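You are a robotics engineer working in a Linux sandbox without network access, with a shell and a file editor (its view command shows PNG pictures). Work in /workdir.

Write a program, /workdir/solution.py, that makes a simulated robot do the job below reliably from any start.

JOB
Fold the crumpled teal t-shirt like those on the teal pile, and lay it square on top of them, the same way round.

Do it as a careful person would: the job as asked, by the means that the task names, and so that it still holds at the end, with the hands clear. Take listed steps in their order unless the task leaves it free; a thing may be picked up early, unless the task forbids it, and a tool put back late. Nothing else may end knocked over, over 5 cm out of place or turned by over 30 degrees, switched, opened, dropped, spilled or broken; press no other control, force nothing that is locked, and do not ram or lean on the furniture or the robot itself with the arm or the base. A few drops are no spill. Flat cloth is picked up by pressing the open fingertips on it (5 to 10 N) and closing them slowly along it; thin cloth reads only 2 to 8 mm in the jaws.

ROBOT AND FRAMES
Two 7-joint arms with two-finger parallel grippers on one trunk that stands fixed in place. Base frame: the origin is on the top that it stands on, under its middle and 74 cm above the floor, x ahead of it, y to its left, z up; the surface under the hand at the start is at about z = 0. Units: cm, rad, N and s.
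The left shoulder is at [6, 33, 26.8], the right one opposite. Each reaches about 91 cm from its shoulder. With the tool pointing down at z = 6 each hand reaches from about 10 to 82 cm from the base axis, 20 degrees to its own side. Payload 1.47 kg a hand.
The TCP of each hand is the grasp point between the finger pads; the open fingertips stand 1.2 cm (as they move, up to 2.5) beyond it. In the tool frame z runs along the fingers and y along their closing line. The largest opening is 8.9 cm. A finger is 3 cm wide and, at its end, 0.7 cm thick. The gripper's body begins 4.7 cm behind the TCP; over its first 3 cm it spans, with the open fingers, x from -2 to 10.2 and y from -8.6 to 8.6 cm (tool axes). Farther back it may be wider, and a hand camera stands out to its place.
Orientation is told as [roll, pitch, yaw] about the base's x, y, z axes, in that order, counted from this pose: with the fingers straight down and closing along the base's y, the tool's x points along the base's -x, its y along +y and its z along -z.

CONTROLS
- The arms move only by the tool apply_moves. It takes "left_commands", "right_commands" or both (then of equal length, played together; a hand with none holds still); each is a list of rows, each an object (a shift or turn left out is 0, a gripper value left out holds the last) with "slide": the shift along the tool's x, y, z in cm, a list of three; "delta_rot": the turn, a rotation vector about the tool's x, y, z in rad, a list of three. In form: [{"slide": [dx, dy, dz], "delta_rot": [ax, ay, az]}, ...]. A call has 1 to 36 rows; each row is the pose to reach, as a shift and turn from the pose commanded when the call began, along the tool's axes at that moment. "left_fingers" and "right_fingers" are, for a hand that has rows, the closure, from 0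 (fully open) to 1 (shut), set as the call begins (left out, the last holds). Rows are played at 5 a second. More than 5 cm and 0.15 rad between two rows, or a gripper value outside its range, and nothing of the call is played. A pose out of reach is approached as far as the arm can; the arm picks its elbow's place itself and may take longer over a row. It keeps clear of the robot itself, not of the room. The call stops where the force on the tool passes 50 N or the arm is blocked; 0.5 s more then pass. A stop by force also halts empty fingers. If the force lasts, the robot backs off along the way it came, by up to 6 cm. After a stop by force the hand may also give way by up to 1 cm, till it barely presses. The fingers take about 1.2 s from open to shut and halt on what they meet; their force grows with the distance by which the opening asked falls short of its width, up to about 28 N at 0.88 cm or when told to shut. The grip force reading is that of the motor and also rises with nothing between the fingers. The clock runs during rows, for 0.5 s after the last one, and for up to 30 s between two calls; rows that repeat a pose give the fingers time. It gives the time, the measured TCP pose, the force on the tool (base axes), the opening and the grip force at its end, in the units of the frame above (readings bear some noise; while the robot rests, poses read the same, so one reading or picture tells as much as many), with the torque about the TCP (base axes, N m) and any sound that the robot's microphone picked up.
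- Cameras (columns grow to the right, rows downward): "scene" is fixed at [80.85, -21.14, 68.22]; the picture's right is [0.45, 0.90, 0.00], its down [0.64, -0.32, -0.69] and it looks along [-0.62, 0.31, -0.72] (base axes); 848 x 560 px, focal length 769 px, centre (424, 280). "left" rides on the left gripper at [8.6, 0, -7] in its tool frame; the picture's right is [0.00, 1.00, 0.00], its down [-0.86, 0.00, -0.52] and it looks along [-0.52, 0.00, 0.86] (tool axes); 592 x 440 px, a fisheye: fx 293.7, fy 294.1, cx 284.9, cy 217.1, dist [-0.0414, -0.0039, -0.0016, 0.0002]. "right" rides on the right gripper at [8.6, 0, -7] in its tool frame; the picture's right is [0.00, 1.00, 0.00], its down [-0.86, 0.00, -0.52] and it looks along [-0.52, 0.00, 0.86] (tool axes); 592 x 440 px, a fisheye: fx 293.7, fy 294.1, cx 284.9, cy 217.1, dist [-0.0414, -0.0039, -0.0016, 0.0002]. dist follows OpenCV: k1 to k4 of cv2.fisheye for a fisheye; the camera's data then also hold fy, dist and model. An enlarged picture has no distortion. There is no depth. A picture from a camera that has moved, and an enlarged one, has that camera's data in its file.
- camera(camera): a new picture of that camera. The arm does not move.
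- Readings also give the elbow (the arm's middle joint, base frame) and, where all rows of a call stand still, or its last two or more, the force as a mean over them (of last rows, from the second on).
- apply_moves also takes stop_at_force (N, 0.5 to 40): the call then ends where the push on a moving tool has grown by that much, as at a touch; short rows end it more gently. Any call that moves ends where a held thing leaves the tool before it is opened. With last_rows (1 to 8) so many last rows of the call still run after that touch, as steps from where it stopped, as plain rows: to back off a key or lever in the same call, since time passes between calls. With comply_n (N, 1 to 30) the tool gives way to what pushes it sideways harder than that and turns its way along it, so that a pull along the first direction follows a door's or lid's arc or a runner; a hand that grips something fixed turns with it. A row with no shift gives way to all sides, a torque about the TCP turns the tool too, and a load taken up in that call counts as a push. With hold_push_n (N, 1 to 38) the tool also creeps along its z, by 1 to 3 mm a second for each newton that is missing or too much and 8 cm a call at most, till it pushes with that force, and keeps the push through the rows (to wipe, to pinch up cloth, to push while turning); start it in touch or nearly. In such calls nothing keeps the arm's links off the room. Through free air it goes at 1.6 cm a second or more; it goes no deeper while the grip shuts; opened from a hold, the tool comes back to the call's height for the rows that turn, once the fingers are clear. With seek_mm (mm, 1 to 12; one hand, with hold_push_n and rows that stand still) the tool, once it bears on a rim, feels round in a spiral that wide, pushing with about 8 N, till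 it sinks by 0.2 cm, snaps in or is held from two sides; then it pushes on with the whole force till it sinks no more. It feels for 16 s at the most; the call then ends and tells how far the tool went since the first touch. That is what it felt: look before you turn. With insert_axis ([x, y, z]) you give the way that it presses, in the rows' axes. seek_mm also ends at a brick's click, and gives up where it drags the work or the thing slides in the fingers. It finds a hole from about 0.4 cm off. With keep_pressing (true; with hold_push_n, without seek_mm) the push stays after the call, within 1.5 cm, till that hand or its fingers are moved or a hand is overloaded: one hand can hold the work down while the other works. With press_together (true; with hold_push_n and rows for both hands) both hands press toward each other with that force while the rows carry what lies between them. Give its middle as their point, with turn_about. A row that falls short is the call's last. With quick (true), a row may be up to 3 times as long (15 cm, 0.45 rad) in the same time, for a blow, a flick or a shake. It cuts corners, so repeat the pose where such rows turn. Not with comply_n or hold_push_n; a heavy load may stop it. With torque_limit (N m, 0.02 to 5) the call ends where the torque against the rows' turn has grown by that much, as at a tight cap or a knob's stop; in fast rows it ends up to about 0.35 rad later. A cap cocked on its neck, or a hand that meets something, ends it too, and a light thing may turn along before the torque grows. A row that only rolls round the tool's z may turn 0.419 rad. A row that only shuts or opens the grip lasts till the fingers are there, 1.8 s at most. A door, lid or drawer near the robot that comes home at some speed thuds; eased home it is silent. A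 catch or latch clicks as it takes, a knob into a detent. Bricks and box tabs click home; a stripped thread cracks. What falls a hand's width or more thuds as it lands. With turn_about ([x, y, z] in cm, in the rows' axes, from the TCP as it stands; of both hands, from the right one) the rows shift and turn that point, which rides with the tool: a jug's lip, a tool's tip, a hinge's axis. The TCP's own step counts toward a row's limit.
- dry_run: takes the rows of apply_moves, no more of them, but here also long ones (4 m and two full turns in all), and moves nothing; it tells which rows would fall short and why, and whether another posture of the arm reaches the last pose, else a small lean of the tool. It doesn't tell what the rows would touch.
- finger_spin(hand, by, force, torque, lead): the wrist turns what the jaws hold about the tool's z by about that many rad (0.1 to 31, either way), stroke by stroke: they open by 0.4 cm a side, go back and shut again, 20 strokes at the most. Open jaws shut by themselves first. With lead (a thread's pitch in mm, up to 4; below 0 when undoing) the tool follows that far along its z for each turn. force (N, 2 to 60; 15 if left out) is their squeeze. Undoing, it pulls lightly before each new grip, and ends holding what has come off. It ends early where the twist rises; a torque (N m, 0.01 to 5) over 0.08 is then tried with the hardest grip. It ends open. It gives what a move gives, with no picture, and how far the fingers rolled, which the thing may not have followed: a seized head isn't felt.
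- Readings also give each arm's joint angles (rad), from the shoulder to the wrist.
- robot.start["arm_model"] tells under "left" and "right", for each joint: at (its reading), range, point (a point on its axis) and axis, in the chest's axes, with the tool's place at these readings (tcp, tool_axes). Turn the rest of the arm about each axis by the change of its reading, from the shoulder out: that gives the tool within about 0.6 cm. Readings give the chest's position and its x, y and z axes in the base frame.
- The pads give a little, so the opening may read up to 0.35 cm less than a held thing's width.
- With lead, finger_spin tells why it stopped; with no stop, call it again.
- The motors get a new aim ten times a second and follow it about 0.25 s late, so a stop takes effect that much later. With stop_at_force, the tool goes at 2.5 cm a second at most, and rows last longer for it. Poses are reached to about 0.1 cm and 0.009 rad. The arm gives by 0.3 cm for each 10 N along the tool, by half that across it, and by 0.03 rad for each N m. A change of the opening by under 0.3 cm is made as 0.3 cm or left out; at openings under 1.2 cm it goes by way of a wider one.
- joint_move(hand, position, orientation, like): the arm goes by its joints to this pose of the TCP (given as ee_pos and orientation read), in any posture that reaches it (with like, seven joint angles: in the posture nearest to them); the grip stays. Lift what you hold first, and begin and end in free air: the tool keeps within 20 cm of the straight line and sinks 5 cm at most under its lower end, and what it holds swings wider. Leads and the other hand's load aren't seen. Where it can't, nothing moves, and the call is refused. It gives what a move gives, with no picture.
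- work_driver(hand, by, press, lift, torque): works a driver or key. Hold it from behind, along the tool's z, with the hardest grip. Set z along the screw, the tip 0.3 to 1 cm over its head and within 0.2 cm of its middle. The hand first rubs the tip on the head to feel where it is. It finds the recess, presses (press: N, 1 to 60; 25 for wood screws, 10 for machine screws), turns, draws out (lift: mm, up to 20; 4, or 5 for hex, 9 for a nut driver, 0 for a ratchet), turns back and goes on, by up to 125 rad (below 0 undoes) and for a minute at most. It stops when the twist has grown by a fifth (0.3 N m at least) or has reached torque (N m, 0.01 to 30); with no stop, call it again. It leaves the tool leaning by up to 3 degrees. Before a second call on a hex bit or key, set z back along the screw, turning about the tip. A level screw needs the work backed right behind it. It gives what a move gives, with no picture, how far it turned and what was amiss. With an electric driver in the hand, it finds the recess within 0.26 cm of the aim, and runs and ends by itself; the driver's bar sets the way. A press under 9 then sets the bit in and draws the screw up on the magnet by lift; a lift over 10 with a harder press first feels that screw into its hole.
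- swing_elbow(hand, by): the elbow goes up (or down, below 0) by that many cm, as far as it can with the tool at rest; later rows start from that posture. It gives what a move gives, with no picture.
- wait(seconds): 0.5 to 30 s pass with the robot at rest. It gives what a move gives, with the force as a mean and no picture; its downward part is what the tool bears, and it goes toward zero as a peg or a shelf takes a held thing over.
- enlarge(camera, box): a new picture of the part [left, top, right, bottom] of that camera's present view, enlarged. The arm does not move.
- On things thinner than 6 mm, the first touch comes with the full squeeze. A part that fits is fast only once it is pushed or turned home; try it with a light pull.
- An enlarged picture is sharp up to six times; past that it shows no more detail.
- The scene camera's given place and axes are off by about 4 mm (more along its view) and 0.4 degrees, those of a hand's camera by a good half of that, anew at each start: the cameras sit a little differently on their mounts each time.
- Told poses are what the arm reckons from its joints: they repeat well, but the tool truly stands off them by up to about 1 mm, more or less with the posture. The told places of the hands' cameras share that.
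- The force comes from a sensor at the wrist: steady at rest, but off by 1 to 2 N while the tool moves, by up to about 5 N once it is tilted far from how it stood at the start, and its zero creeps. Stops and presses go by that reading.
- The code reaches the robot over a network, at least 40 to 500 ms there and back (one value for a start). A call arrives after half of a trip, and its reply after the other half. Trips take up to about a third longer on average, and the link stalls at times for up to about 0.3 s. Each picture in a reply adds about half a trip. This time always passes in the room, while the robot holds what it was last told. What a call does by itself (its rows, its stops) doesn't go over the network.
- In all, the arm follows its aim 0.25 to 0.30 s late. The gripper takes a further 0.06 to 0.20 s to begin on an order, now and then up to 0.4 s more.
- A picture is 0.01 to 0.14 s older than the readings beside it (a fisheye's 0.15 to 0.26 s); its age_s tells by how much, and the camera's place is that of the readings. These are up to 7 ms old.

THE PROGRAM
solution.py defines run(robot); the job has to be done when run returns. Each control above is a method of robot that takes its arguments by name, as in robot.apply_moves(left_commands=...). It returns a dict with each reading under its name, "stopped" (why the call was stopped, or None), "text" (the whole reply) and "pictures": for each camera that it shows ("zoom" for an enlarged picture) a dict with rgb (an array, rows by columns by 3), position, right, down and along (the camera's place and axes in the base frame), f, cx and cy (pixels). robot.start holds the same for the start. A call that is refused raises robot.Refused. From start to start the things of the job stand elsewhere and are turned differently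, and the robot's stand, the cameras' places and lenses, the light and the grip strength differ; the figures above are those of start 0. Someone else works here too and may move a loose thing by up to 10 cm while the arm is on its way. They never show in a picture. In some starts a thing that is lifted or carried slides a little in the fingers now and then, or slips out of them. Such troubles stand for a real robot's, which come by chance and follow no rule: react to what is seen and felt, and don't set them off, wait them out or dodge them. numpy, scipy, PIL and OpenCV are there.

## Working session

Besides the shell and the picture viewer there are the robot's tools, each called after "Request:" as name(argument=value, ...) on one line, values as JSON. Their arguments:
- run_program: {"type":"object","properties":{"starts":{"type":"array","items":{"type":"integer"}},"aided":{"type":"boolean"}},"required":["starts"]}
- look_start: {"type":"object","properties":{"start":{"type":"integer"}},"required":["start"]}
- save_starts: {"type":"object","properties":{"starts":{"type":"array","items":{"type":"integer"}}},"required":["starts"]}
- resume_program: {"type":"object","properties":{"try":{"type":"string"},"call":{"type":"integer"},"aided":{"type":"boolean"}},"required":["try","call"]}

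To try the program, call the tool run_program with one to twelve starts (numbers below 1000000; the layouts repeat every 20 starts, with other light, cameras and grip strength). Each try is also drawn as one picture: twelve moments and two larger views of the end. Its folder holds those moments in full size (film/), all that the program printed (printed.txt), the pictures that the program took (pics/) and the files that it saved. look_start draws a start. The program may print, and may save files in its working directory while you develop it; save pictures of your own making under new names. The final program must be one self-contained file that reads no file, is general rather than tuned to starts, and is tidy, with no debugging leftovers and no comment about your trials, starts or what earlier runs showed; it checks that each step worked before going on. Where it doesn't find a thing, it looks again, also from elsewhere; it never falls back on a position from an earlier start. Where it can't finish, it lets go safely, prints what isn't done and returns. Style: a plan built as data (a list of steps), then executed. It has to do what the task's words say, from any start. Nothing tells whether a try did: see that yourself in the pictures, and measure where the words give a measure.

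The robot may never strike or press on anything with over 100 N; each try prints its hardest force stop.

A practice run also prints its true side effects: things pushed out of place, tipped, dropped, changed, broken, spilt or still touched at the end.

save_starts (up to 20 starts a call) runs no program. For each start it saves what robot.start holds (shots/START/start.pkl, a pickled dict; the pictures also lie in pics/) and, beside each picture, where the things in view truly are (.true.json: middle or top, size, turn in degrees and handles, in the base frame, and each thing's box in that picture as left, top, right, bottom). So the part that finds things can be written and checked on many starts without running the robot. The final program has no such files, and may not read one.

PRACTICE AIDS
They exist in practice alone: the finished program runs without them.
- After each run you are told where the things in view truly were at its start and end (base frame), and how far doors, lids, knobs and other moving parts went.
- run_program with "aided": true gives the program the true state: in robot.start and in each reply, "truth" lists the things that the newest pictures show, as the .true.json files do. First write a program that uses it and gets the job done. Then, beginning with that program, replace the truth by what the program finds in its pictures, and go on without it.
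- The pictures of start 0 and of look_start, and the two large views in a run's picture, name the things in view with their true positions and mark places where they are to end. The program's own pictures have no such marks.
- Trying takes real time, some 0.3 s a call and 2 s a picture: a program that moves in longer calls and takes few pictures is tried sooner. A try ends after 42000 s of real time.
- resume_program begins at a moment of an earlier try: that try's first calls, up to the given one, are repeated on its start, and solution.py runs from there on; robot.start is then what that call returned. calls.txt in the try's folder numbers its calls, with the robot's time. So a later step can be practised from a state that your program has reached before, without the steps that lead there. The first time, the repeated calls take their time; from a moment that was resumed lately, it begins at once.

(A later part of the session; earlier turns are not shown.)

```bash
cd /workdir; cat src/f_job.py | head -420
```

```text
# ------------------------------------------------------------------ the job
SEARCH = [((45, 34), (45, -14)), ((65, 35), (60, -10)), ((30, 55), (30, -45)), ((55, 60), (55, -45))]
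SHIRT_LENGTH = 67
P = dict(depth=0.7, out=8.0, far_cuff=16.2, far_hem=15.7, tau=0.3, tau2=0.0, h2=40, off=dict(left=0.0, right=-1.5), flip=3.5, half=11.7, open=6, spin=0.785, stretch=0.7, drag=1.05, stop=27.5, pin=0.9, outside=0.8, drop=27, tilt=0.35, turn=-1, run=9.5, deep=10.2, hem_in=1.3, hem_side=1.7, hem_jaw=3.8, brush=1.5, unskew=[(24, 1), (23, 0.33), (22, -0.33), (14, -0.17)], low=1.7, stroke=4.5, scene=False)


class Job:
    """What is known of the pile and the shirt."""

    def __init__(self, robot):
        self.arms = Arms(robot)
        self.pile = self.bench = self.blob = self.flat = None
        self.attempt = 0

    def see_pile(self, pile):
        """Measure the pile from two places above it."""
        for _ in range(3):
            frame = Frame(pile.frame.origin, pile.frame.u * np.sign(pile.frame.u[0]))
            pics = [self.arms.look({"left": frame.place(a, 4)}, frame)[0] for a in (-5, 5)]
            top = np.median(relief(pics, frame.origin, 7, 1.5)[1])
            view = TopView(pics, top - 0.5)
            blobs = [blob for blob in view.blobs() if blob.print_area > 20]
            if blobs:
                blob = min(blobs, key=lambda blob: np.linalg.norm(blob.middle - frame.origin))
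                pile = Pile.of(blob, top)
                pile.label = view.label(pile.frame.origin, pile.frame.u)
                if blob.whole:
                    save_pics("pile%03d" % self.arms.robot.n, pics)
                    return pile
        raise Trouble("the pile could not be measured")

    def see_shirt(self, middle, half, z=0.6):
        """Look down on both ends of the shirt; look further afield if it isn't wholly in view."""
        frame, pics = self.bench, []
        for attempt in range(len(SEARCH) + 2):
            pics += self.arms.look({hand: middle + SIDE[hand] * (half + 5 * (attempt % 3)) * frame.v for hand in HANDS}, frame)
            blobs = TopView(pics, z).blobs(self.pile)
            if blobs and blobs[0].whole:
                self.blob = blobs[0]
                save_pics("look%03d" % self.arms.robot.n, pics)
                return self.blob
            middle = blobs[0].middle if blobs else np.mean(SEARCH[attempt % len(SEARCH)], 0)
        raise Trouble("the shirt was not found")

    def see_flat(self, length, z=0.6):
        middle = (self.flat.frame.place(-15, -length / 2) if self.flat else self.bench.place(-2, -length / 2))
        self.flat = Flat(self.see_shirt(middle, max(length / 2 - 10, 10), z), self.bench)
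        return self.flat


def survey(job):
    """Find the pile and the heap, and choose the place beside the pile where the folding is done."""
    pics = []
    for hand in HANDS:
        job.arms.unwind(hand)
    for spots in SEARCH:
        pics += job.arms.look(dict(zip(HANDS, np.array(spots, float))), BASE)
        blobs = sorted(TopView(pics, 2).blobs(), key=lambda blob: -blob.print_area * blob.fill)
        if len(blobs) > 1 and blobs[0].print_area > 40:
            break
    else:
        raise Trouble("the pile and the shirt were not both found")
    pile = job.pile = job.see_pile(Pile.of(blobs[0], 2))
    job.blob = max(blobs[1:], key=lambda blob: blob.area)
    robot = pile.frame.local(BASE.origin)
    job.bench = Frame(pile.frame.place(min(robot[0] + 43.5, pile.length / 2 - 12),
                                       min(robot[1] + 26, -pile.width / 2 - 5.5)), pile.frame.u)
    print("pile", pile, "bench", job.bench)
    return []


def take_cuff(job):
    arms, bench = job.arms, job.bench
    heap = Heap(job.see_shirt(job.blob.middle, 12))
    pics = []
    for a, b in ((5, 0), (0, 2), (-5, 0)):
        spots = {"left": heap.cuff + a * bench.u + b * bench.v}
        arms.hover(spots if pics else {**spots, "right": heap.hem - 30 * bench.v}, bench, 26)
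        pics.append(arms.close_up("left", xyz(heap.cuff, 5), 9))
    if not job.blob.still_in(arms.picture("left")):
        raise Moved("the shirt has been moved")
    crest, uphill, height = sleeve_crest(pics, heap.cuff)
    print("cuff", heap.cuff, crest, height, "hem", heap.hem)
    job.heap = heap
    axes = closing_along("left", unit(uphill + 1.7 * heap.inward))
    return [Pinch({"left": (crest + 0.3 * uphill, axes)}, 4.0, height - P["depth"], deeper=0.5, thickest=0.38, shirt=job.blob),
            Move({"left": [tips_at("left", xyz(crest, height + 6), axes),
                           tips_at("left", xyz(crest - 16 * bench.u + 4 * bench.v, 17.5), axes)]})]


def take_hem(job):
    heap = job.heap
    return [Pinch({"right": (heap.hem, closing_along("right", heap.inward))}, 4.4, 0.3)]


def hang(job):
    arms, bench = job.arms, job.bench
    ends = {"left": bench.place(-6, -9), "right": bench.place(-6, -60)}
    halfway = {"left": xyz(ends["left"], 32), "right": xyz(arms.tips("right")[:2] - 12 * bench.v, 13)}
    return [Move({hand: [tips_at(hand, halfway[hand], arms.pose(hand)[1]),
                         tips_at(hand, xyz(ends[hand], 51.5), bench.axes(hand))] for hand in HANDS}, rest=1),
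            Tauten(0.55)]


def span_of(arms):
    return np.linalg.norm(arms.tips("left") - arms.tips("right"))


def check_hang(job):
    job.span = span_of(job.arms)
    print("span", job.span)
    if not 48 < job.span < 62:
        raise Trouble("the shirt does not hang by one side")


def holding_up(hand, bench, a, b, height):
    """The pose of a hand that holds the shirt up; high up it leans toward the other one."""
    axes = lean(bench.axes(hand), -SIDE[hand] * bench.v, np.clip((height - 35) / 45, 0, 0.7))
    return tips_at(hand, xyz(bench.place(a, b), height), axes)


def descent(bench, ends, stations, nearest=-np.inf):
    """Ways that roll the hanging shirt out on the table till the hands are at their ends.

    Each station is the left hand's height and a skew. With a skew, the collar's end comes down
    first and hangs in under its hand.
    """
    nearest = max(nearest, bench.local(BASE.origin)[0] + 16)
    ways = {hand: [] for hand in HANDS}
    for left, skew in stations:
        way = np.array([np.cos(skew), -np.sin(skew)])
        for hand, height in zip(HANDS, (left, max(left + (ends["right"] - ends["left"]) @ way, 2.5))):
            a, b = ends[hand] - P["drag"] * height * way
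            ways[hand].append(holding_up(hand, bench, max(a, nearest), b, height))
    return ways


def tip_collar_open(job):
    """If the collar has come to lie folded over, hang the shirt aslant so that it falls open."""
    if not job.attempt:
        return []
    span = job.span - 1
    ways = {hand: [] for hand in HANDS}
    for left, right in ((45, 48), (42, 72)):
        ways["left"].append(holding_up("left", job.bench, -12, -12, left))
        ways["right"].append(holding_up("right", job.bench, -12, -12 - np.sqrt(span ** 2 - (right - left) ** 2), right))
    return [Move(ways, rest=6)]


def lay_out(job):
    """Lay the shirt down away from the robot, and raise the side that the hands hold."""
    bench, span, out = job.bench, job.span - 1, P["out"]
    job.ends = {"left": np.array([32.3, -10.8]), "right": np.array([32.3 - out, -10.8 - np.sqrt(span ** 2 - out ** 2)])}
    down = descent(bench, job.ends, [(h, P["tau"] * part) for h, part in [(60, 1), (50, 1), (38, 1), *P["unskew"], (2.5, 0)]])
    return [Move({hand: down[hand][:1] for hand in HANDS}, rest=3),
            Move({hand: down[hand][1:] for hand in HANDS}),
            Move({hand: way[:4] for hand, way in over_far_side(job, 0, 0).items()}, step=3, rest=1)]


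def over_far_side(job, collar, tilt):
    """The hands' arcs over the far side's crease, for a collar at this place across the bench."""
    bench, creases = job.bench, {"left": P["far_cuff"] + collar, "right": P["far_hem"]}
    return {hand: arc(hand, bench.place(a, b), bench.place(2 * creases[hand] - a, b), bench.axes(hand), tilt, (2, 2))
            for hand, (a, b) in job.ends.items()}


def check_collar(job):
    pics = [job.arms.picture("left")]
    save_pics("mid%03d" % job.arms.robot.n, pics)
    view = TopView(pics, 0.6, shut=True)
    a, b = np.moveaxis(job.bench.local(view.xy), 2, 0)
    view.teal &= (abs(a) < 13) & (b > -15)
    blobs = view.blobs(job.pile)
    job.collar = neck_of(blobs[0], job.bench) if blobs else None
    print("collar at", job.collar)
    if job.collar is None:
        raise Flaw("the collar lies folded over")


def fold_far_side(job):
    """Lay the raised side over by as much as the collar's place and the pile's width ask."""
    ways = over_far_side(job, np.clip(0.7 * (job.collar or 0), -3.5, 2), 0.35)
    return [Move({hand: way[4:] for hand, way in ways.items()}, step=3), Release()]


def take_far_side(job):
    """Pinch both ends of the folded side and hang the shirt by it, so that curls fall out."""
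    flat, bench = job.flat, job.bench
    frame = flat.frame
    hem, shoulder = flat.ends(-2)
    places = {"left": frame.place(-1.2, shoulder - 2), "right": frame.place(-1.2, hem + 3 + 4.5 * (job.attempt % 2))}
    spots = {hand: (place, lean(frame.axes(hand), -frame.u, 0.15)) for hand, place in places.items()}
    job.shoulder = shoulder - 2 - flat.top
    span = np.linalg.norm(places["left"] - places["right"]) - 1.5
    ends = {"left": np.array([13, job.shoulder]), "right": np.array([13, job.shoulder - span])}
    return [Pinch(spots, 4.4, 0.0, thinnest=0.3, inward=-frame.u, shirt=flat.blob), Move(descent(bench, ends, [(10, 0), (33, 0), (P["h2"], 0)], -21), rest=4),
            Tauten(0.55, (0.5, 0.5))]


def lay_again(job):
    bench, span = job.bench, span_of(job.arms) - 0.5
    ends = {"left": np.array([13, job.shoulder]), "right": np.array([13, job.shoulder - span])}
    down = descent(bench, ends, [(38, 0), (32, 0), (22, 0), (12, 0)], -21)
    for hand in HANDS:
        down[hand].append(tips_at(hand, xyz(bench.place(*ends[hand]), 1.5), lean(bench.axes(hand), -bench.u, 0.5)))
    return [Move(down), Release()]


def check_folded_side(job):
    job.flat = None
    tell(job.see_flat(66))


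def check_laid(job):
    job.flat = None
    flat = job.see_flat(66)
    tell(flat)
    if flat.collar() is None or not 58 < flat.length < 74 or flat.blob.print_area > 10:
        raise Trouble("the shirt does not lie spread out face down")
    if flat.top - np.median([flat.ends(a)[0] for a in range(-30, -2)]) < SHIRT_LENGTH - 2.5:
        raise Flaw("the hem is curled")


def tell(flat):
    print("flat", flat.frame, "len %.1f" % flat.length, "med %.1f" % (flat.top - np.median([flat.ends(a)[0] for a in range(-20, -2)])), "collar", flat.collar(), "sides", [np.round(flat.sides(b), 1).tolist() for b in np.arange(-6, flat.end, -9)])


def fold_near_side(job):
    """Pinch the near shoulder and hem corner, and fold that side over so that the collar is in the middle."""
    flat = job.flat
    frame = flat.frame
    collar = flat.collar()
    job.width = np.clip(-2 * collar, job.pile.width - 0.8, job.pile.width + 0.7)
    corner = flat.sides(flat.end + 4)[0]
    places = {"left": (collar - 21, flat.ends(collar - 21)[1] - 2.5), "right": (corner + 1.2, flat.ends(corner + 2)[0] + 2.5)}
    print("near", places, "width", job.width)
    spots, over = {}, {}
    for hand, (a, b) in places.items():
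        spots[hand] = frame.place(a, b), lean(frame.axes(hand), frame.u, 0.1)
        b += SIDE[hand] * P["stretch"]
        over[hand] = arc(hand, frame.place(a, b), frame.place(-2 * (job.width + P["off"][hand]) - a, b), frame.axes(hand), 0.4, (0.8, 1.5), 0.7)
    return [Pinch(spots, 4.4, 0.1, shirt=flat.blob), Move(over, step=2.5), Release()]


def fold_sleeve(job):
    """Turn in what the near sleeve sticks out beyond the side."""
    flat = job.flat
    frame = flat.frame
    side = -job.width
    cuff = flat.sticking_out(side)
    print("cuff", cuff, "side", side)
    if cuff is None:
        return []
    start, end = frame.place(*cuff), frame.place(flat.collar() + P["flip"], flat.top - 17)
    return [Pinch({"left": (start, lean(frame.axes("left"), frame.u, 0.1))}, 4.0, 0.1, shirt=flat.blob),
            Move({"left": arc("left", start, end, frame.axes("left"), 0.4, (1, 2.5), 0.6)}, step=3), Release(("left",))]


def check_strip(job):
    flat = job.see_flat(66)
    tell(flat)
    if flat.collar() is None or abs(np.ptp(flat.sides(flat.end + 10)) - job.width) > 6:
        raise Trouble("the sides are not folded in")


def check_sleeve(job):
    check_strip(job)
    if job.flat.sticking_out(-job.width) is not None:
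        raise Flaw("a sleeve sticks out")


def bring_hem_nearer(job):
    """Make a pleat across the strip, so that the left hand reaches its hem; folding the hem up pulls it out again."""
    flat = job.flat
    frame = flat.frame
    carry = np.clip(np.linalg.norm(frame.place(-job.width, flat.end) - SHOULDER["left"][:2]) - 68, 9, 15)
    spots, over, b = {}, {}, flat.end + 19
    for hand, side in zip(HANDS, flat.sides(b)):
        start = frame.place(side + 1.2 * SIDE[hand], b)
        spots[hand] = start, lean(frame.axes(hand), SIDE[hand] * frame.u, 0.1)
        over[hand] = arc(hand, start, start + carry * frame.v, frame.axes(hand), 0, (1, 2.5), 0.8)
    return [Move({hand: [tips_at(hand, xyz(place, 20), axes)] for hand, (place, axes) in spots.items()}, 4.4),
            Pinch(spots, 4.4, 0.0, shirt=flat.blob), Move(over, step=3), Release()]


def astride(hand, forward, tilt):
    """Tool axes for holding an edge that lies square to a level direction, leaning that way."""
    return lean(upright(heading(forward) + np.pi / 2 + (0.2 if hand == "right" else 0)), forward, tilt)


def shoulder_places(flat):
    """For each hand, the point on the strip's shoulder seam where it is to be held."""
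    centre = np.mean([flat.sides(flat.top - b) for b in (9, 14, 19)])
    across = {hand: centre - SIDE[hand] * P["half"] for hand in HANDS}
    return {hand: flat.frame.place(a, flat.ends(a)[1]) for hand, a in across.items()}


def fold_up_hem(job):
    """Pinch the strip's hem corners and carry them to just short of its shoulders."""
    flat, arms = job.flat, job.arms
    frame = flat.frame
    job.pile = job.see_pile(job.pile)
    arms.unwind("left", [-0.4, -0.3, -0.2, 2.0, 0.0, 1.4, -2.0])
    arms.unwind("right")
    spots, over = {}, {}
    for (hand, seam), side in zip(shoulder_places(flat).items(), flat.sides(flat.end + 4)):
        inward = unit(SIDE[hand] * frame.u + frame.v)
        start = frame.place(side + P["hem_side"] * SIDE[hand], flat.ends(side + 2 * SIDE[hand])[0] + P["hem_in"])
        end = frame.place(frame.local(seam)[0], flat.top - P["deep"])
        axes = closing_along(hand, inward)
        spots[hand] = start, lean(axes, inward, 0.1)
        over[hand] = arc(hand, start, end, axes, 0.65 if hand == "left" else 0.1, (1, 4), 0.65, SIDE[hand] * P["spin"])[:-1]
        over[hand] += [tips_at(hand, xyz(end, z), astride(hand, frame.v, 0)) for z in (3.5, 1.3)]
    approach = {"left": [tips_at("left", xyz(spots["left"][0] + 35 * frame.v, 22), frame.axes("left"))],
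                "right": [tips_at("right", xyz(spots["right"][0], 22), frame.axes("right"))]}
    return [Move(approach, 4.4), Pinch(spots, P["hem_jaw"], 0.0, thinnest=0.21, inward=0.5 * frame.v, shirt=flat.blob), Move(over, step=3.5, rest=1), Peek()]


def holding_shoulders(stations):
    """Both hands' ways through (place between the hands, height, level direction faced, forward lean)."""
    return {hand: [tips_at(hand, xyz(centre + SIDE[hand] * P["half"] * left_of(forward), height), astride(hand, forward, tilt))
                   for centre, height, forward, tilt in stations] for hand in HANDS}


def lift_packet(job):
    """Gather the shoulders in beside the hem, lift the packet, and turn it to hang face forward over the pile."""
    flat, pile = job.flat, job.pile
    u, v = pile.frame.u, flat.frame.v
    seams = shoulder_places(flat)
    pins = {hand: flat.frame.place(flat.frame.local(seam)[0], flat.top - P["deep"]) for hand, seam in seams.items()}
    jaw = min(max((seams[hand] - pins[hand]) @ v for hand in HANDS) + P["outside"], WIDEST)
    middle, above = sum(pins.values()) / 2, pile.frame.place(0, -3)
    print("pins", pins, "seams", seams, "jaw", jaw)
    stations = [(middle - 2 * v, 10, v, 0), (middle - 8 * v, 24, v, 0), (middle - 10 * v + 3 * u, 35, unit(3 * v + u), 0),
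                ((middle + above) / 2 + 2 * u, 37, unit(v + 3 * u), 0), (above, 37, u, 0.2)]
    return [Gather({hand: (pin, astride(hand, v, 0)) for hand, pin in pins.items()}, v, jaw), Peek(), Move(holding_shoulders(stations), rest=3)]


def over_pile(job, path):
    """The hands' ways through (distance short of the pile's fold, height above its top, forward lean)."""
    pile = job.pile
    frame = Frame(pile.frame.place(pile.length / 2, 0), pile.frame.u)
    stations = []
    for short, height, tilt in path:
        while not reaches("right", xyz(frame.place(-short, -P["half"]), pile.top + height), astride("right", frame.u, tilt)):
            short += 0.25
        stations.append((frame.place(-short, 0), pile.top + height, frame.u, tilt))
    return holding_shoulders(stations)


def lay_down_packet(job):
    """Swing the packet's fold out over the pile's far end, and draw it back as it is laid down."""
    u, drop, stop, tilt, low, wide = job.pile.frame.u, P["drop"], P["stop"], P["tilt"], P["low"], P["open"]
    out = over_pile(job, [(P["turn"], drop + 3, 0.4)])
    start = {hand: [(tcp - xyz(P["run"] * u, 0), axes)] for hand, [(tcp, axes)] in out.items()}
    swing = {hand: [(tcp - sink * UP, axes) for sink in (0, 4.5, 9)] for hand, [(tcp, axes)] in out.items()}
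    return [Move(start, rest=8), Move(swing, step=4.8), Peek(),
            Move(over_pile(job, [(stop - 17, 16.5, 0.3), (stop - 10, 11, 0.3), (stop - 4, 6.5, tilt), (stop, 3, tilt)]), step=3), Peek(),
            Release(opening=2, draw=False),
            Move(over_pile(job, [(stop + wide / 2 - 1, low + 0.8, -0.1)]), wide, step=0.7, rest=1), Peek(),
            Move(over_pile(job, [(stop + wide / 2 + P["stroke"], low + 0.3, -0.15), (stop + wide / 2 + P["stroke"] + 1, low + 2, -0.15)]), step=1),
            Move(over_pile(job, [(stop + wide / 2 + P["stroke"], 10, -0.1), (stop, 20, 0)]))]


def brush_collar(job):
    """Pass the open fingers low over the collar, to lay back what still stands up."""
    pile = job.pile
    job.arms.unwind("right")
    if P.get("before"): job.see_pile(pile); truth(job.arms.robot, "before brush")
    axes = upright(heading(pile.frame.u) + np.pi)
    way = [pinch_pose("left", pile.frame.place(a - pile.length / 2, 0), axes, WIDEST, pile.top + height)
           for a, height in ((9, 10), (9, 3), (6.5, P["brush"] + 0.3), (0, P["brush"]), (0, 12))]
    aside = xyz(job.bench.place(-5, -30), 32), job.bench.axes("right")
    return [Move({"right": [aside]}), Move({"left": way[:1]}, WIDEST), Move({"left": way[1:]}, step=1.5)]


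class Peek:
    def do(self, arms):
        arms.robot.camera(camera="left")
        if P["scene"]: arms.robot.camera(camera="right"); arms.robot.camera(camera="scene")
        truth(arms.robot, "peek")


def check_pile(job):
    pile = job.see_pile(job.pile)
    print("end", pile)


PLAN = [
    ("find the pile and the shirt", [survey]),
    ("hang the shirt up by one side", [take_cuff, take_hem, hang, check_hang]),
    ("lay it out", [tip_collar_open, lay_out, check_collar]),
    ("fold the far side in", [fold_far_side, check_folded_side]),
    ("shake it smooth", [take_far_side, lay_again, check_laid]),
    ("fold the near side in", [fold_near_side, check_strip]),
    ("turn the sleeve in", [fold_sleeve, check_sleeve]),
    ("bring the hem within reach", [bring_hem_nearer, check_strip]),
    ("fold the hem up and lay the shirt on the pile", [fold_up_hem, lift_packet, lay_down_packet]),
    ("smooth the collar", [brush_collar, check_pile]),
]
```

```bash
cd /workdir; cat src/d_see.py src/e_read.py src/dev0.py w/v.py w/e.py; cat w/ed.py; cat w/t8.py; ls runs | tail -30; df -h /workdir | tail -1
```

```text
# ------------------------------------------------------------------ pictures
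CELL = 0.2                                     # cm per cell of a top view


def project(pic, points):
    """Pixel places of base-frame points; those out of view land far outside."""
    d = np.asarray(points, float) - pic["position"]
    x, y, z = d @ pic["right"], d @ pic["down"], d @ pic["along"]
    if pic.get("model") == "fisheye":
        r = np.hypot(x, y) + 1e-9
        angle = np.arctan2(r, z)
        scale, hidden = angle * np.polyval([*pic["dist"][::-1], 1], angle ** 2) / r, angle > 0.95
    else:
        scale, hidden = 1 / np.maximum(z, 1), z < 1
    u = pic["cx"] + pic["f"] * x * scale
    v = pic["cy"] + pic.get("fy", pic["f"]) * y * scale
    return np.where(hidden, -1e4, u).astype("f4"), np.where(hidden, -1e4, v).astype("f4")


def free_of_hand(pic, shut=False):
    """The part of a hand camera's picture that its own gripper leaves free."""
    v, u = np.indices(pic["rgb"].shape[:2])
    across, down = abs(u - pic["cx"]) / pic["f"], (v - pic["cy"]) / pic["f"]
    finger = (across < 0.2) & (down > 0.05) if shut else (across > 0.28) & (down > 0.1 + np.maximum(across - 0.55, 0) * 1.7)
    return ~finger & (down < 0.52)


def cells(low, high, size):
    return np.dstack(np.meshgrid(np.arange(low[0], high[0], size), np.arange(low[1], high[1], size), indexing="ij"))


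def at_height(xy, z):
    return np.concatenate([xy, np.full_like(xy[..., :1], z)], -1)


def colours(rgb):
    """Where a picture is teal, where it has the print's yellow, and its brightness."""
    r, g, b = np.moveaxis(np.log(cv2.GaussianBlur(rgb.astype("f4"), (0, 0), 0.7) + 6), 2, 0)
    return (g - r > 0.38) & (b - r > 0.22), np.minimum(r, g) - b > 0.7, g


class TopView:
    """Pictures laid on a level plane, each place taken from the camera most nearly above it."""
    LOW, HIGH = np.array([-20.0, -85.0]), np.array([115.0, 90.0])

    def __init__(self, pics, z, shut=False):
        self.xy = cells(self.LOW, self.HIGH, CELL)
        slant = np.full(self.xy.shape[:2], np.inf)
        self.rgb = np.zeros(slant.shape + (3,), "u1")
        for pic in pics:
            u, v = project(pic, at_height(self.xy, z))
            off = np.linalg.norm(self.xy - pic["position"][:2], axis=2) / (pic["position"][2] - z)
            better = (cv2.remap(free_of_hand(pic, shut).astype("u1"), u, v, cv2.INTER_NEAREST) > 0) & (off < slant)
            slant[better] = off[better]
            self.rgb[better] = cv2.remap(pic["rgb"], u, v, cv2.INTER_CUBIC, borderMode=cv2.BORDER_REPLICATE)[better]
        self.seen = np.isfinite(slant)
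        self.teal, self.yellow, _ = colours(self.rgb)

    def blobs(self, pile=None):
        """The teal things in view, largest first, leaving out the pile if it is given."""
        teal = self.teal & ~pile.covers(self.xy, 2.5) if pile else self.teal
        near_teal = cv2.morphologyEx(teal.astype("u1"), cv2.MORPH_CLOSE, disc(4)) > 0
        cloth = teal | (near_teal & cv2.dilate(self.yellow.astype("u1"), disc(0.8)).astype(bool))
        cloth = cv2.morphologyEx(cloth.astype("u1"), cv2.MORPH_OPEN, disc(0.2))
        cloth = cv2.morphologyEx(cloth, cv2.MORPH_CLOSE, disc(0.6))
        contours, _ = cv2.findContours(cloth, cv2.RETR_EXTERNAL, cv2.CHAIN_APPROX_NONE)
        found = [Blob(self, contour) for contour in contours if cv2.contourArea(contour) * CELL ** 2 > 120]
        return sorted(found, key=lambda blob: -blob.area)

    def label(self, near, forward):
        """The frame of the oblong print near a place, with u across it."""
        yellow = self.yellow & (np.linalg.norm(self.xy - near, axis=2) < 15)
        points = self.xy[cv2.morphologyEx(yellow.astype("u1"), cv2.MORPH_CLOSE, disc(1)) > 0]
        if len(points) * CELL ** 2 < 20:
            raise Trouble("the print does not show")
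        across = np.linalg.eigh(np.cov(points.T))[1][:, 0]
        return Frame(points.mean(0), across * np.sign(across @ forward))


def disc(radius):
    return cv2.getStructuringElement(cv2.MORPH_ELLIPSE, (2 * round(radius / CELL) + 1,) * 2)


class Blob:
    """One teal thing in a top view."""

    def __init__(self, view, contour):
        self.contour = contour
        self.mask = cv2.drawContours(np.zeros(view.seen.shape, "u1"), [contour], 0, 1, cv2.FILLED)
        self.outline = view.LOW + contour[:, 0, ::-1] * CELL
        self.points = view.xy[self.mask > 0]
        self.core = view.xy[cv2.erode(self.mask, disc(1.8)) > 0]
        self.print = view.xy[(self.mask > 0) & view.yellow]
        self.middle = self.points.mean(0)
        self.area = len(self.points) * CELL ** 2
        self.print_area = len(self.print) * CELL ** 2
        self.whole = view.seen[cv2.dilate(self.mask, disc(0.6)) > 0].all()
        self.box = cv2.boxPoints(cv2.minAreaRect(self.outline.astype("f4"))).astype(float)
        self.fill = self.area / np.prod(np.linalg.norm(self.box[1:3] - self.box[:2], axis=1))

    def still_in(self, pic):
        """Whether a new picture shows no bare table where this lay."""
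        teal, yellow, bright = colours(pic["rgb"])
        if not teal.any():
            return False
        bare = ~teal & ~yellow & (bright > np.median(bright[teal]))
        bare = cv2.erode(bare.astype("u1"), np.ones((5, 5))) & free_of_hand(pic)
        u, v = project(pic, at_height(self.core, 0.5))
        close = np.linalg.norm(self.core - pic["position"][:2], axis=1) < 22
        return CELL ** 2 * (close & (map_coordinates(bare, [v, u], order=0) > 0)).sum() < 15

    def notches(self):
        """The outline's bays, deepest first, as (depth, shore from rim to rim)."""
        hull = np.sort(cv2.convexHull(self.contour, returnPoints=False)[:, 0])
        bays = []
        for i, j in zip(hull, np.roll(hull, -1)):
            shore = np.roll(self.outline, -i, 0)[:(j - i) % len(self.outline) + 1]
            if np.linalg.norm(shore[-1] - shore[0]) > 1:
                depth = abs((shore - shore[0]) @ left_of(unit(shore[-1] - shore[0])))
                bays.append((depth.max(), shore))
        return sorted(bays, key=lambda bay: -bay[0])


def relief(pics, middle, half, blur):
    """Heights around a place from the parallax between pictures: (places, heights)."""
    size, levels = 0.125, np.arange(-1, 13, 0.2)
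    xy = cells(middle - half, middle + half, size)

    def smooth(image, cm):
        return cv2.GaussianBlur(image, (0, 0), cm / size)

    greys = [cv2.GaussianBlur(np.log(pic["rgb"].astype("f4").sum(2) + 20), (0, 0), 1) for pic in pics]
    match = []
    for z in levels:
        laid = [cv2.remap(grey, *project(pic, at_height(xy, z)), cv2.INTER_LINEAR) for pic, grey in zip(pics, greys)]
        laid = [image - smooth(image, 0.5) for image in laid]
        laid = [image / np.sqrt(smooth(image ** 2, 0.5) + 1e-5) for image in laid]
        match.append(smooth(sum(a * b for i, a in enumerate(laid) for b in laid[:i]), blur))
    return xy, cv2.medianBlur(levels[np.argmax(match, 0)].astype("f4"), 5)


# ------------------------------------------------------------------ shapes
@dataclass
class Pile:
    frame: Frame                               # at its middle; u runs from the collar to the fold
    length: float
    width: float
    top: float
    label: Frame = None                        # the print on top

    @classmethod
    def of(cls, blob, top):
        short, long = sorted(np.diff(blob.box[:3], axis=0), key=np.linalg.norm)
        middle = blob.box.mean(0)
        u = unit(long) * np.copysign(1, (blob.middle - middle) @ long)      # the collar's end is the emptier one
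        return cls(Frame(middle, u), np.linalg.norm(long), np.linalg.norm(short), top)

    def covers(self, xy, margin):
        return (abs(self.frame.local(xy)) < np.array([self.length, self.width]) / 2 + margin).all(-1)


class Heap:
    """The crumpled shirt: its axis from the collar's end, the hem corner, and roughly the cuff."""

    def __init__(self, blob):
        depth, shore = blob.notches()[0]
        if depth < 2.5 or not blob.print_area:
            raise Trouble("no hem corner shows on the heap")
        axis = np.linalg.eigh(np.cov(blob.points.T))[1][:, 1]
        self.axis = axis * np.sign((blob.middle - blob.print.mean(0)) @ axis)
        if shore[0] @ self.axis > shore[-1] @ self.axis:
            shore = shore[::-1]
        across = left_of(self.axis)
        self.inward = across * np.sign((blob.middle - shore[-1]) @ across)
        tongue = shore[np.linalg.norm(shore - shore[-1], axis=1) < 6]
        tip = tongue[np.argmax(tongue @ (-self.axis - 0.7 * self.inward))]
        self.hem = tip + 0.7 * self.axis
        self.cuff = self.hem - 0.9 * self.axis + 10.6 * self.inward


def sleeve_crest(pics, near):
    """The steep edge of the sleeve that lies on the heap: (place, uphill direction, height)."""
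    xy, heights = relief(pics, near, 6, 0.35)
    size = xy[1, 0, 0] - xy[0, 0, 0]
    slope = np.dstack(np.gradient(cv2.GaussianBlur(heights, (0, 0), 0.5 / size)))
    uphill = unit(slope[np.linalg.norm(xy - near, axis=2) < 2.5].mean(0))
    steps = np.arange(-3, 4, 0.1)
    band = near + steps[:, None, None] * uphill + np.linspace(-1.5, 1.5, 7)[:, None] * left_of(uphill)
    profile = np.median(map_coordinates(heights, np.moveaxis((band - xy[0, 0]) / size, 2, 0), order=1), 1)
    rise = profile[10:] - profile[:-10]
    foot = np.argmax(rise[:-10])
    if rise[foot] < 1:
        raise Trouble("no sleeve shows on the heap")
    return near + steps[foot + 5] * uphill, uphill, profile[foot:foot + 20].max()


class Flat:
    """The edges of the spread or folded shirt, in a frame that runs along its far side."""

    def __init__(self, blob, bench):
        self.blob = blob
        self.set_frame(bench)
        along = np.arange(self.end + 4, self.top - 7)
        if len(along) < 8:
            raise Trouble("the shirt is bunched up")
        slope, offset = np.polyfit(along, [self.sides(b)[1] for b in along], 1)
        self.set_frame(Frame(bench.place(offset + slope * self.top, self.top), unit(bench.u - slope * bench.v)))
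        self.length = self.top - self.end

    def set_frame(self, frame):
        self.frame, self.points = frame, frame.local(self.blob.points)
        self.end, self.top = np.percentile(self.points[:, 1], 1), self.points[:, 1].max()

    def sides(self, b):
        across = self.points[abs(self.points[:, 1] - b) < 0.5, 0]
        return across.min(), across.max()

    def ends(self, a):
        along = self.points[abs(self.points[:, 0] - a) < 0.5, 1]
        return along.min(), along.max()

    def sticking_out(self, side):
        """A place to pinch what sticks out beyond the near side in the collar's half, or None."""
        out = self.points[(self.points[:, 0] < side - 1.2) & (self.points[:, 1] > self.top - 33)]
        if len(out) * CELL ** 2 < 3:
            return None
        tip = out[:, 0].min()
        return np.array([tip + 0.8, np.median(out[out[:, 0] < tip + 2.5, 1])])

    def collar(self):
        return neck_of(self.blob, self.frame)


def neck_of(blob, frame):
    """Where across a frame the dip of the neck lies, or None."""
    top = frame.local(blob.outline)[:, 1].max()
    for depth, shore in blob.notches():
        rims = frame.local(shore[[0, -1]])
        if depth > 1 and rims[:, 1].min() > top - 4 and 10 < np.ptp(rims[:, 0]) < 20:
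            return rims[:, 0].mean()
    return None


# ---- development harness
import os, re, time, builtins, json
START = int((re.findall(r"start(\d+)", os.getcwd()) or [0])[0])
_log = open("log.txt", "a")
def print(*a, **k):
    builtins.print(*a, file=_log); _log.flush()
class Spy:
    def __init__(s, r): s.r = r; s.start = r.start; s.Refused = r.Refused; s.t0 = time.time(); s.n = 0; s.truth = {}; s.note(r.start)
    def note(s, l):
        for t in l.get("truth") or []: s.truth.setdefault(t["name"], {}); s.truth[t["name"]][t["centre"][2] > 2.5 if "folded" in t["name"] else 0] = t
    def __getattr__(s, name):
        def call(**k):
            l = getattr(s.r, name)(**k); s.n += 1; s.note(l)
            if name in ("apply_moves", "joint_move", "wait", "swing_elbow"):
                extra = [x for x in l["text"].split("\n") if not x.startswith(("t:", "left_", "right_", "chest", "left joints", "right joints"))]
                f = lambda v, n=1: ",".join(f"{x:.{n}f}" for x in v)
                print(f"#{s.n} t={l['t']:.0f} {name[:5]}", " | ".join(
                    f"{f(l[h+'_ee_pos'])} o{f(l[h+'_orientation'],2)} F{f(l[h+'_ft_force'])} w{l[h+'_gripper_width']} g{l[h+'_grip_force']:.0f} j{f(l[h+'_joint angles'])} e{f(l[h+'_elbow'],0)}" for h in HANDS), *[e[:260] for e in extra])
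            return l
        return call
def truth(robot, tag=""):
    t = robot.truth.get("teal t-shirt", {}).get(0); p = robot.truth.get("folded teal t-shirt", {}).get(True)
    if t: print("   TRUTH", tag, t["own_corners"], "neck", t["neck"], "open", t["lies_open"], "top", t["top_z"], "pile", p and (p["centre"], p["yaw"]), "box", t["corners"], t["centre"])
def save_pics(name, pics):
    import pickle; pickle.dump(pics, open(name + ".pkl", "wb"))
def vary():
    pass
def resume(job):
    PLAN[:] = PLAN[2:5]; P["first"] = 1
    job.bench.origin[0] = 42.9; job.span = 54.86
LAY = {1: (42, 35), 4: (47, 50), 7: (47, 35), 8: (42, 50), 16: (42, 50), 19: (42, 50), 11: (42, 45), 12: (37, 45), 18: (47, 50)}
def run(robot):
    np.set_printoptions(precision=2, suppress=True, legacy="1.25")
    robot = Spy(robot); job = Job(robot); vary()
    plan = survey
    try:
        if robot.start["t"] > 1:
            c = np.array(LAY.get(START % 20, (47, 45)), float)
            job.pile = Pile(Frame(c + (0.4, 0), BASE.u), 35.3, 28.2, 3.5); job.bench = Frame(np.array([43.5, min(c[1] - 19.4, 26)]), BASE.u)
            resume(job)
        for name, parts in PLAN:
            for job.attempt in range(P.pop("first", 0), 3):
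                try:
                    for plan in parts:
                        print("==", plan.__name__); job.arms.run(plan(job) or [])
                    break
                except Flaw as e:
                    print("FLAW", e); builtins.print("FLAW", e)
                except Moved as e:
                    print("MOVED", e); builtins.print("MOVED", plan.__name__); job.arms.run([Release()])
            truth(robot)
    except Trouble as e:
        print("TROUBLE", e); builtins.print("TROUBLE", plan.__name__, e); robot.camera(camera="scene")
import re
class Ed:
    def __init__(s,p): s.p='/workdir/src/'+p; s.s=open(s.p).read()
    def sub(s,a,b):
        assert s.s.count(a)==1,(s.s.count(a),a); s.s=s.s.replace(a,b); s.save()
    def func(s,name,new):
        m=re.search(r'^(def|class) %s\b.*?\n\n\n'%name,s.s,re.S|re.M); s.s=s.s[:m.start()]+(new.strip('\n')+'\n\n\n' if new else '')+s.s[m.end():]; s.save()
    def save(s): open(s.p,'w').write(s.s)
exec(open('/workdir/w/fake.py').read())
Peek.do=lambda s,a:None
truth=lambda *a:None
_s=Fake.state
def st(s):
    d=_s(s); s.k=getattr(s,'k',0)+0.05
    for h in HANDS: d[h+'_gripper_width']+=s.k
    return d
Fake.state=st
Pinch.thickest=99
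_p=print
def print(*a):
    if not str(a[0]).startswith('pins'): _p(*a)
for r in ('039_start140','039_start141','039_start144','039_start147','039_start148','035_start132'):
    job=at(r,'bring_hem_nearer',4,r[-3:] in sys.argv); job.bench.origin[1]=min(job.bench.origin[1],26)
    for f in (bring_hem_nearer,fold_up_hem,lift_packet,lay_down_packet,brush_collar):
        job.arms.robot.reset(); job.arms.robot.k=0
        try: job.arms.run(f(job))
        except Trouble as e: print(e)
        if f is bring_hem_nearer:
            fl=job.flat; c=np.clip(np.linalg.norm(fl.frame.place(-28,fl.end)-SHOULDER['left'][:2])-68,9,15); fl.points[:,1]*=(67-c)/67; fl.end+=c
        print(r[-3:],job.pile.frame.origin,f.__name__[:9],job.arms.robot.report())
for un in (P['unskew'],[(24, 1), (23, 0.33), (22, -0.33), (14, -0.17)]):
  for job.attempt in (0,2):
    P['unskew']=un; a=job.attempt; job=at('039_start140','lay_out',1); job.attempt=a; job.arms.run(lay_out(job)); print(job.arms.robot.report())
035_start138
036_start123
037_start123
038_start123
039_start140
039_start141
039_start142
039_start143
039_start144
039_start146
039_start147
039_start148
039_start151
039_start152
039_start153
039_start159
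040_start160
040_start161
040_start162
040_start163
040_start164
040_start167
040_start168
040_start169
040_start170
040_start172
040_start173
040_start179
041_start172
042_start172
/dev/vda        252G  2.9G   79G   4% /
```

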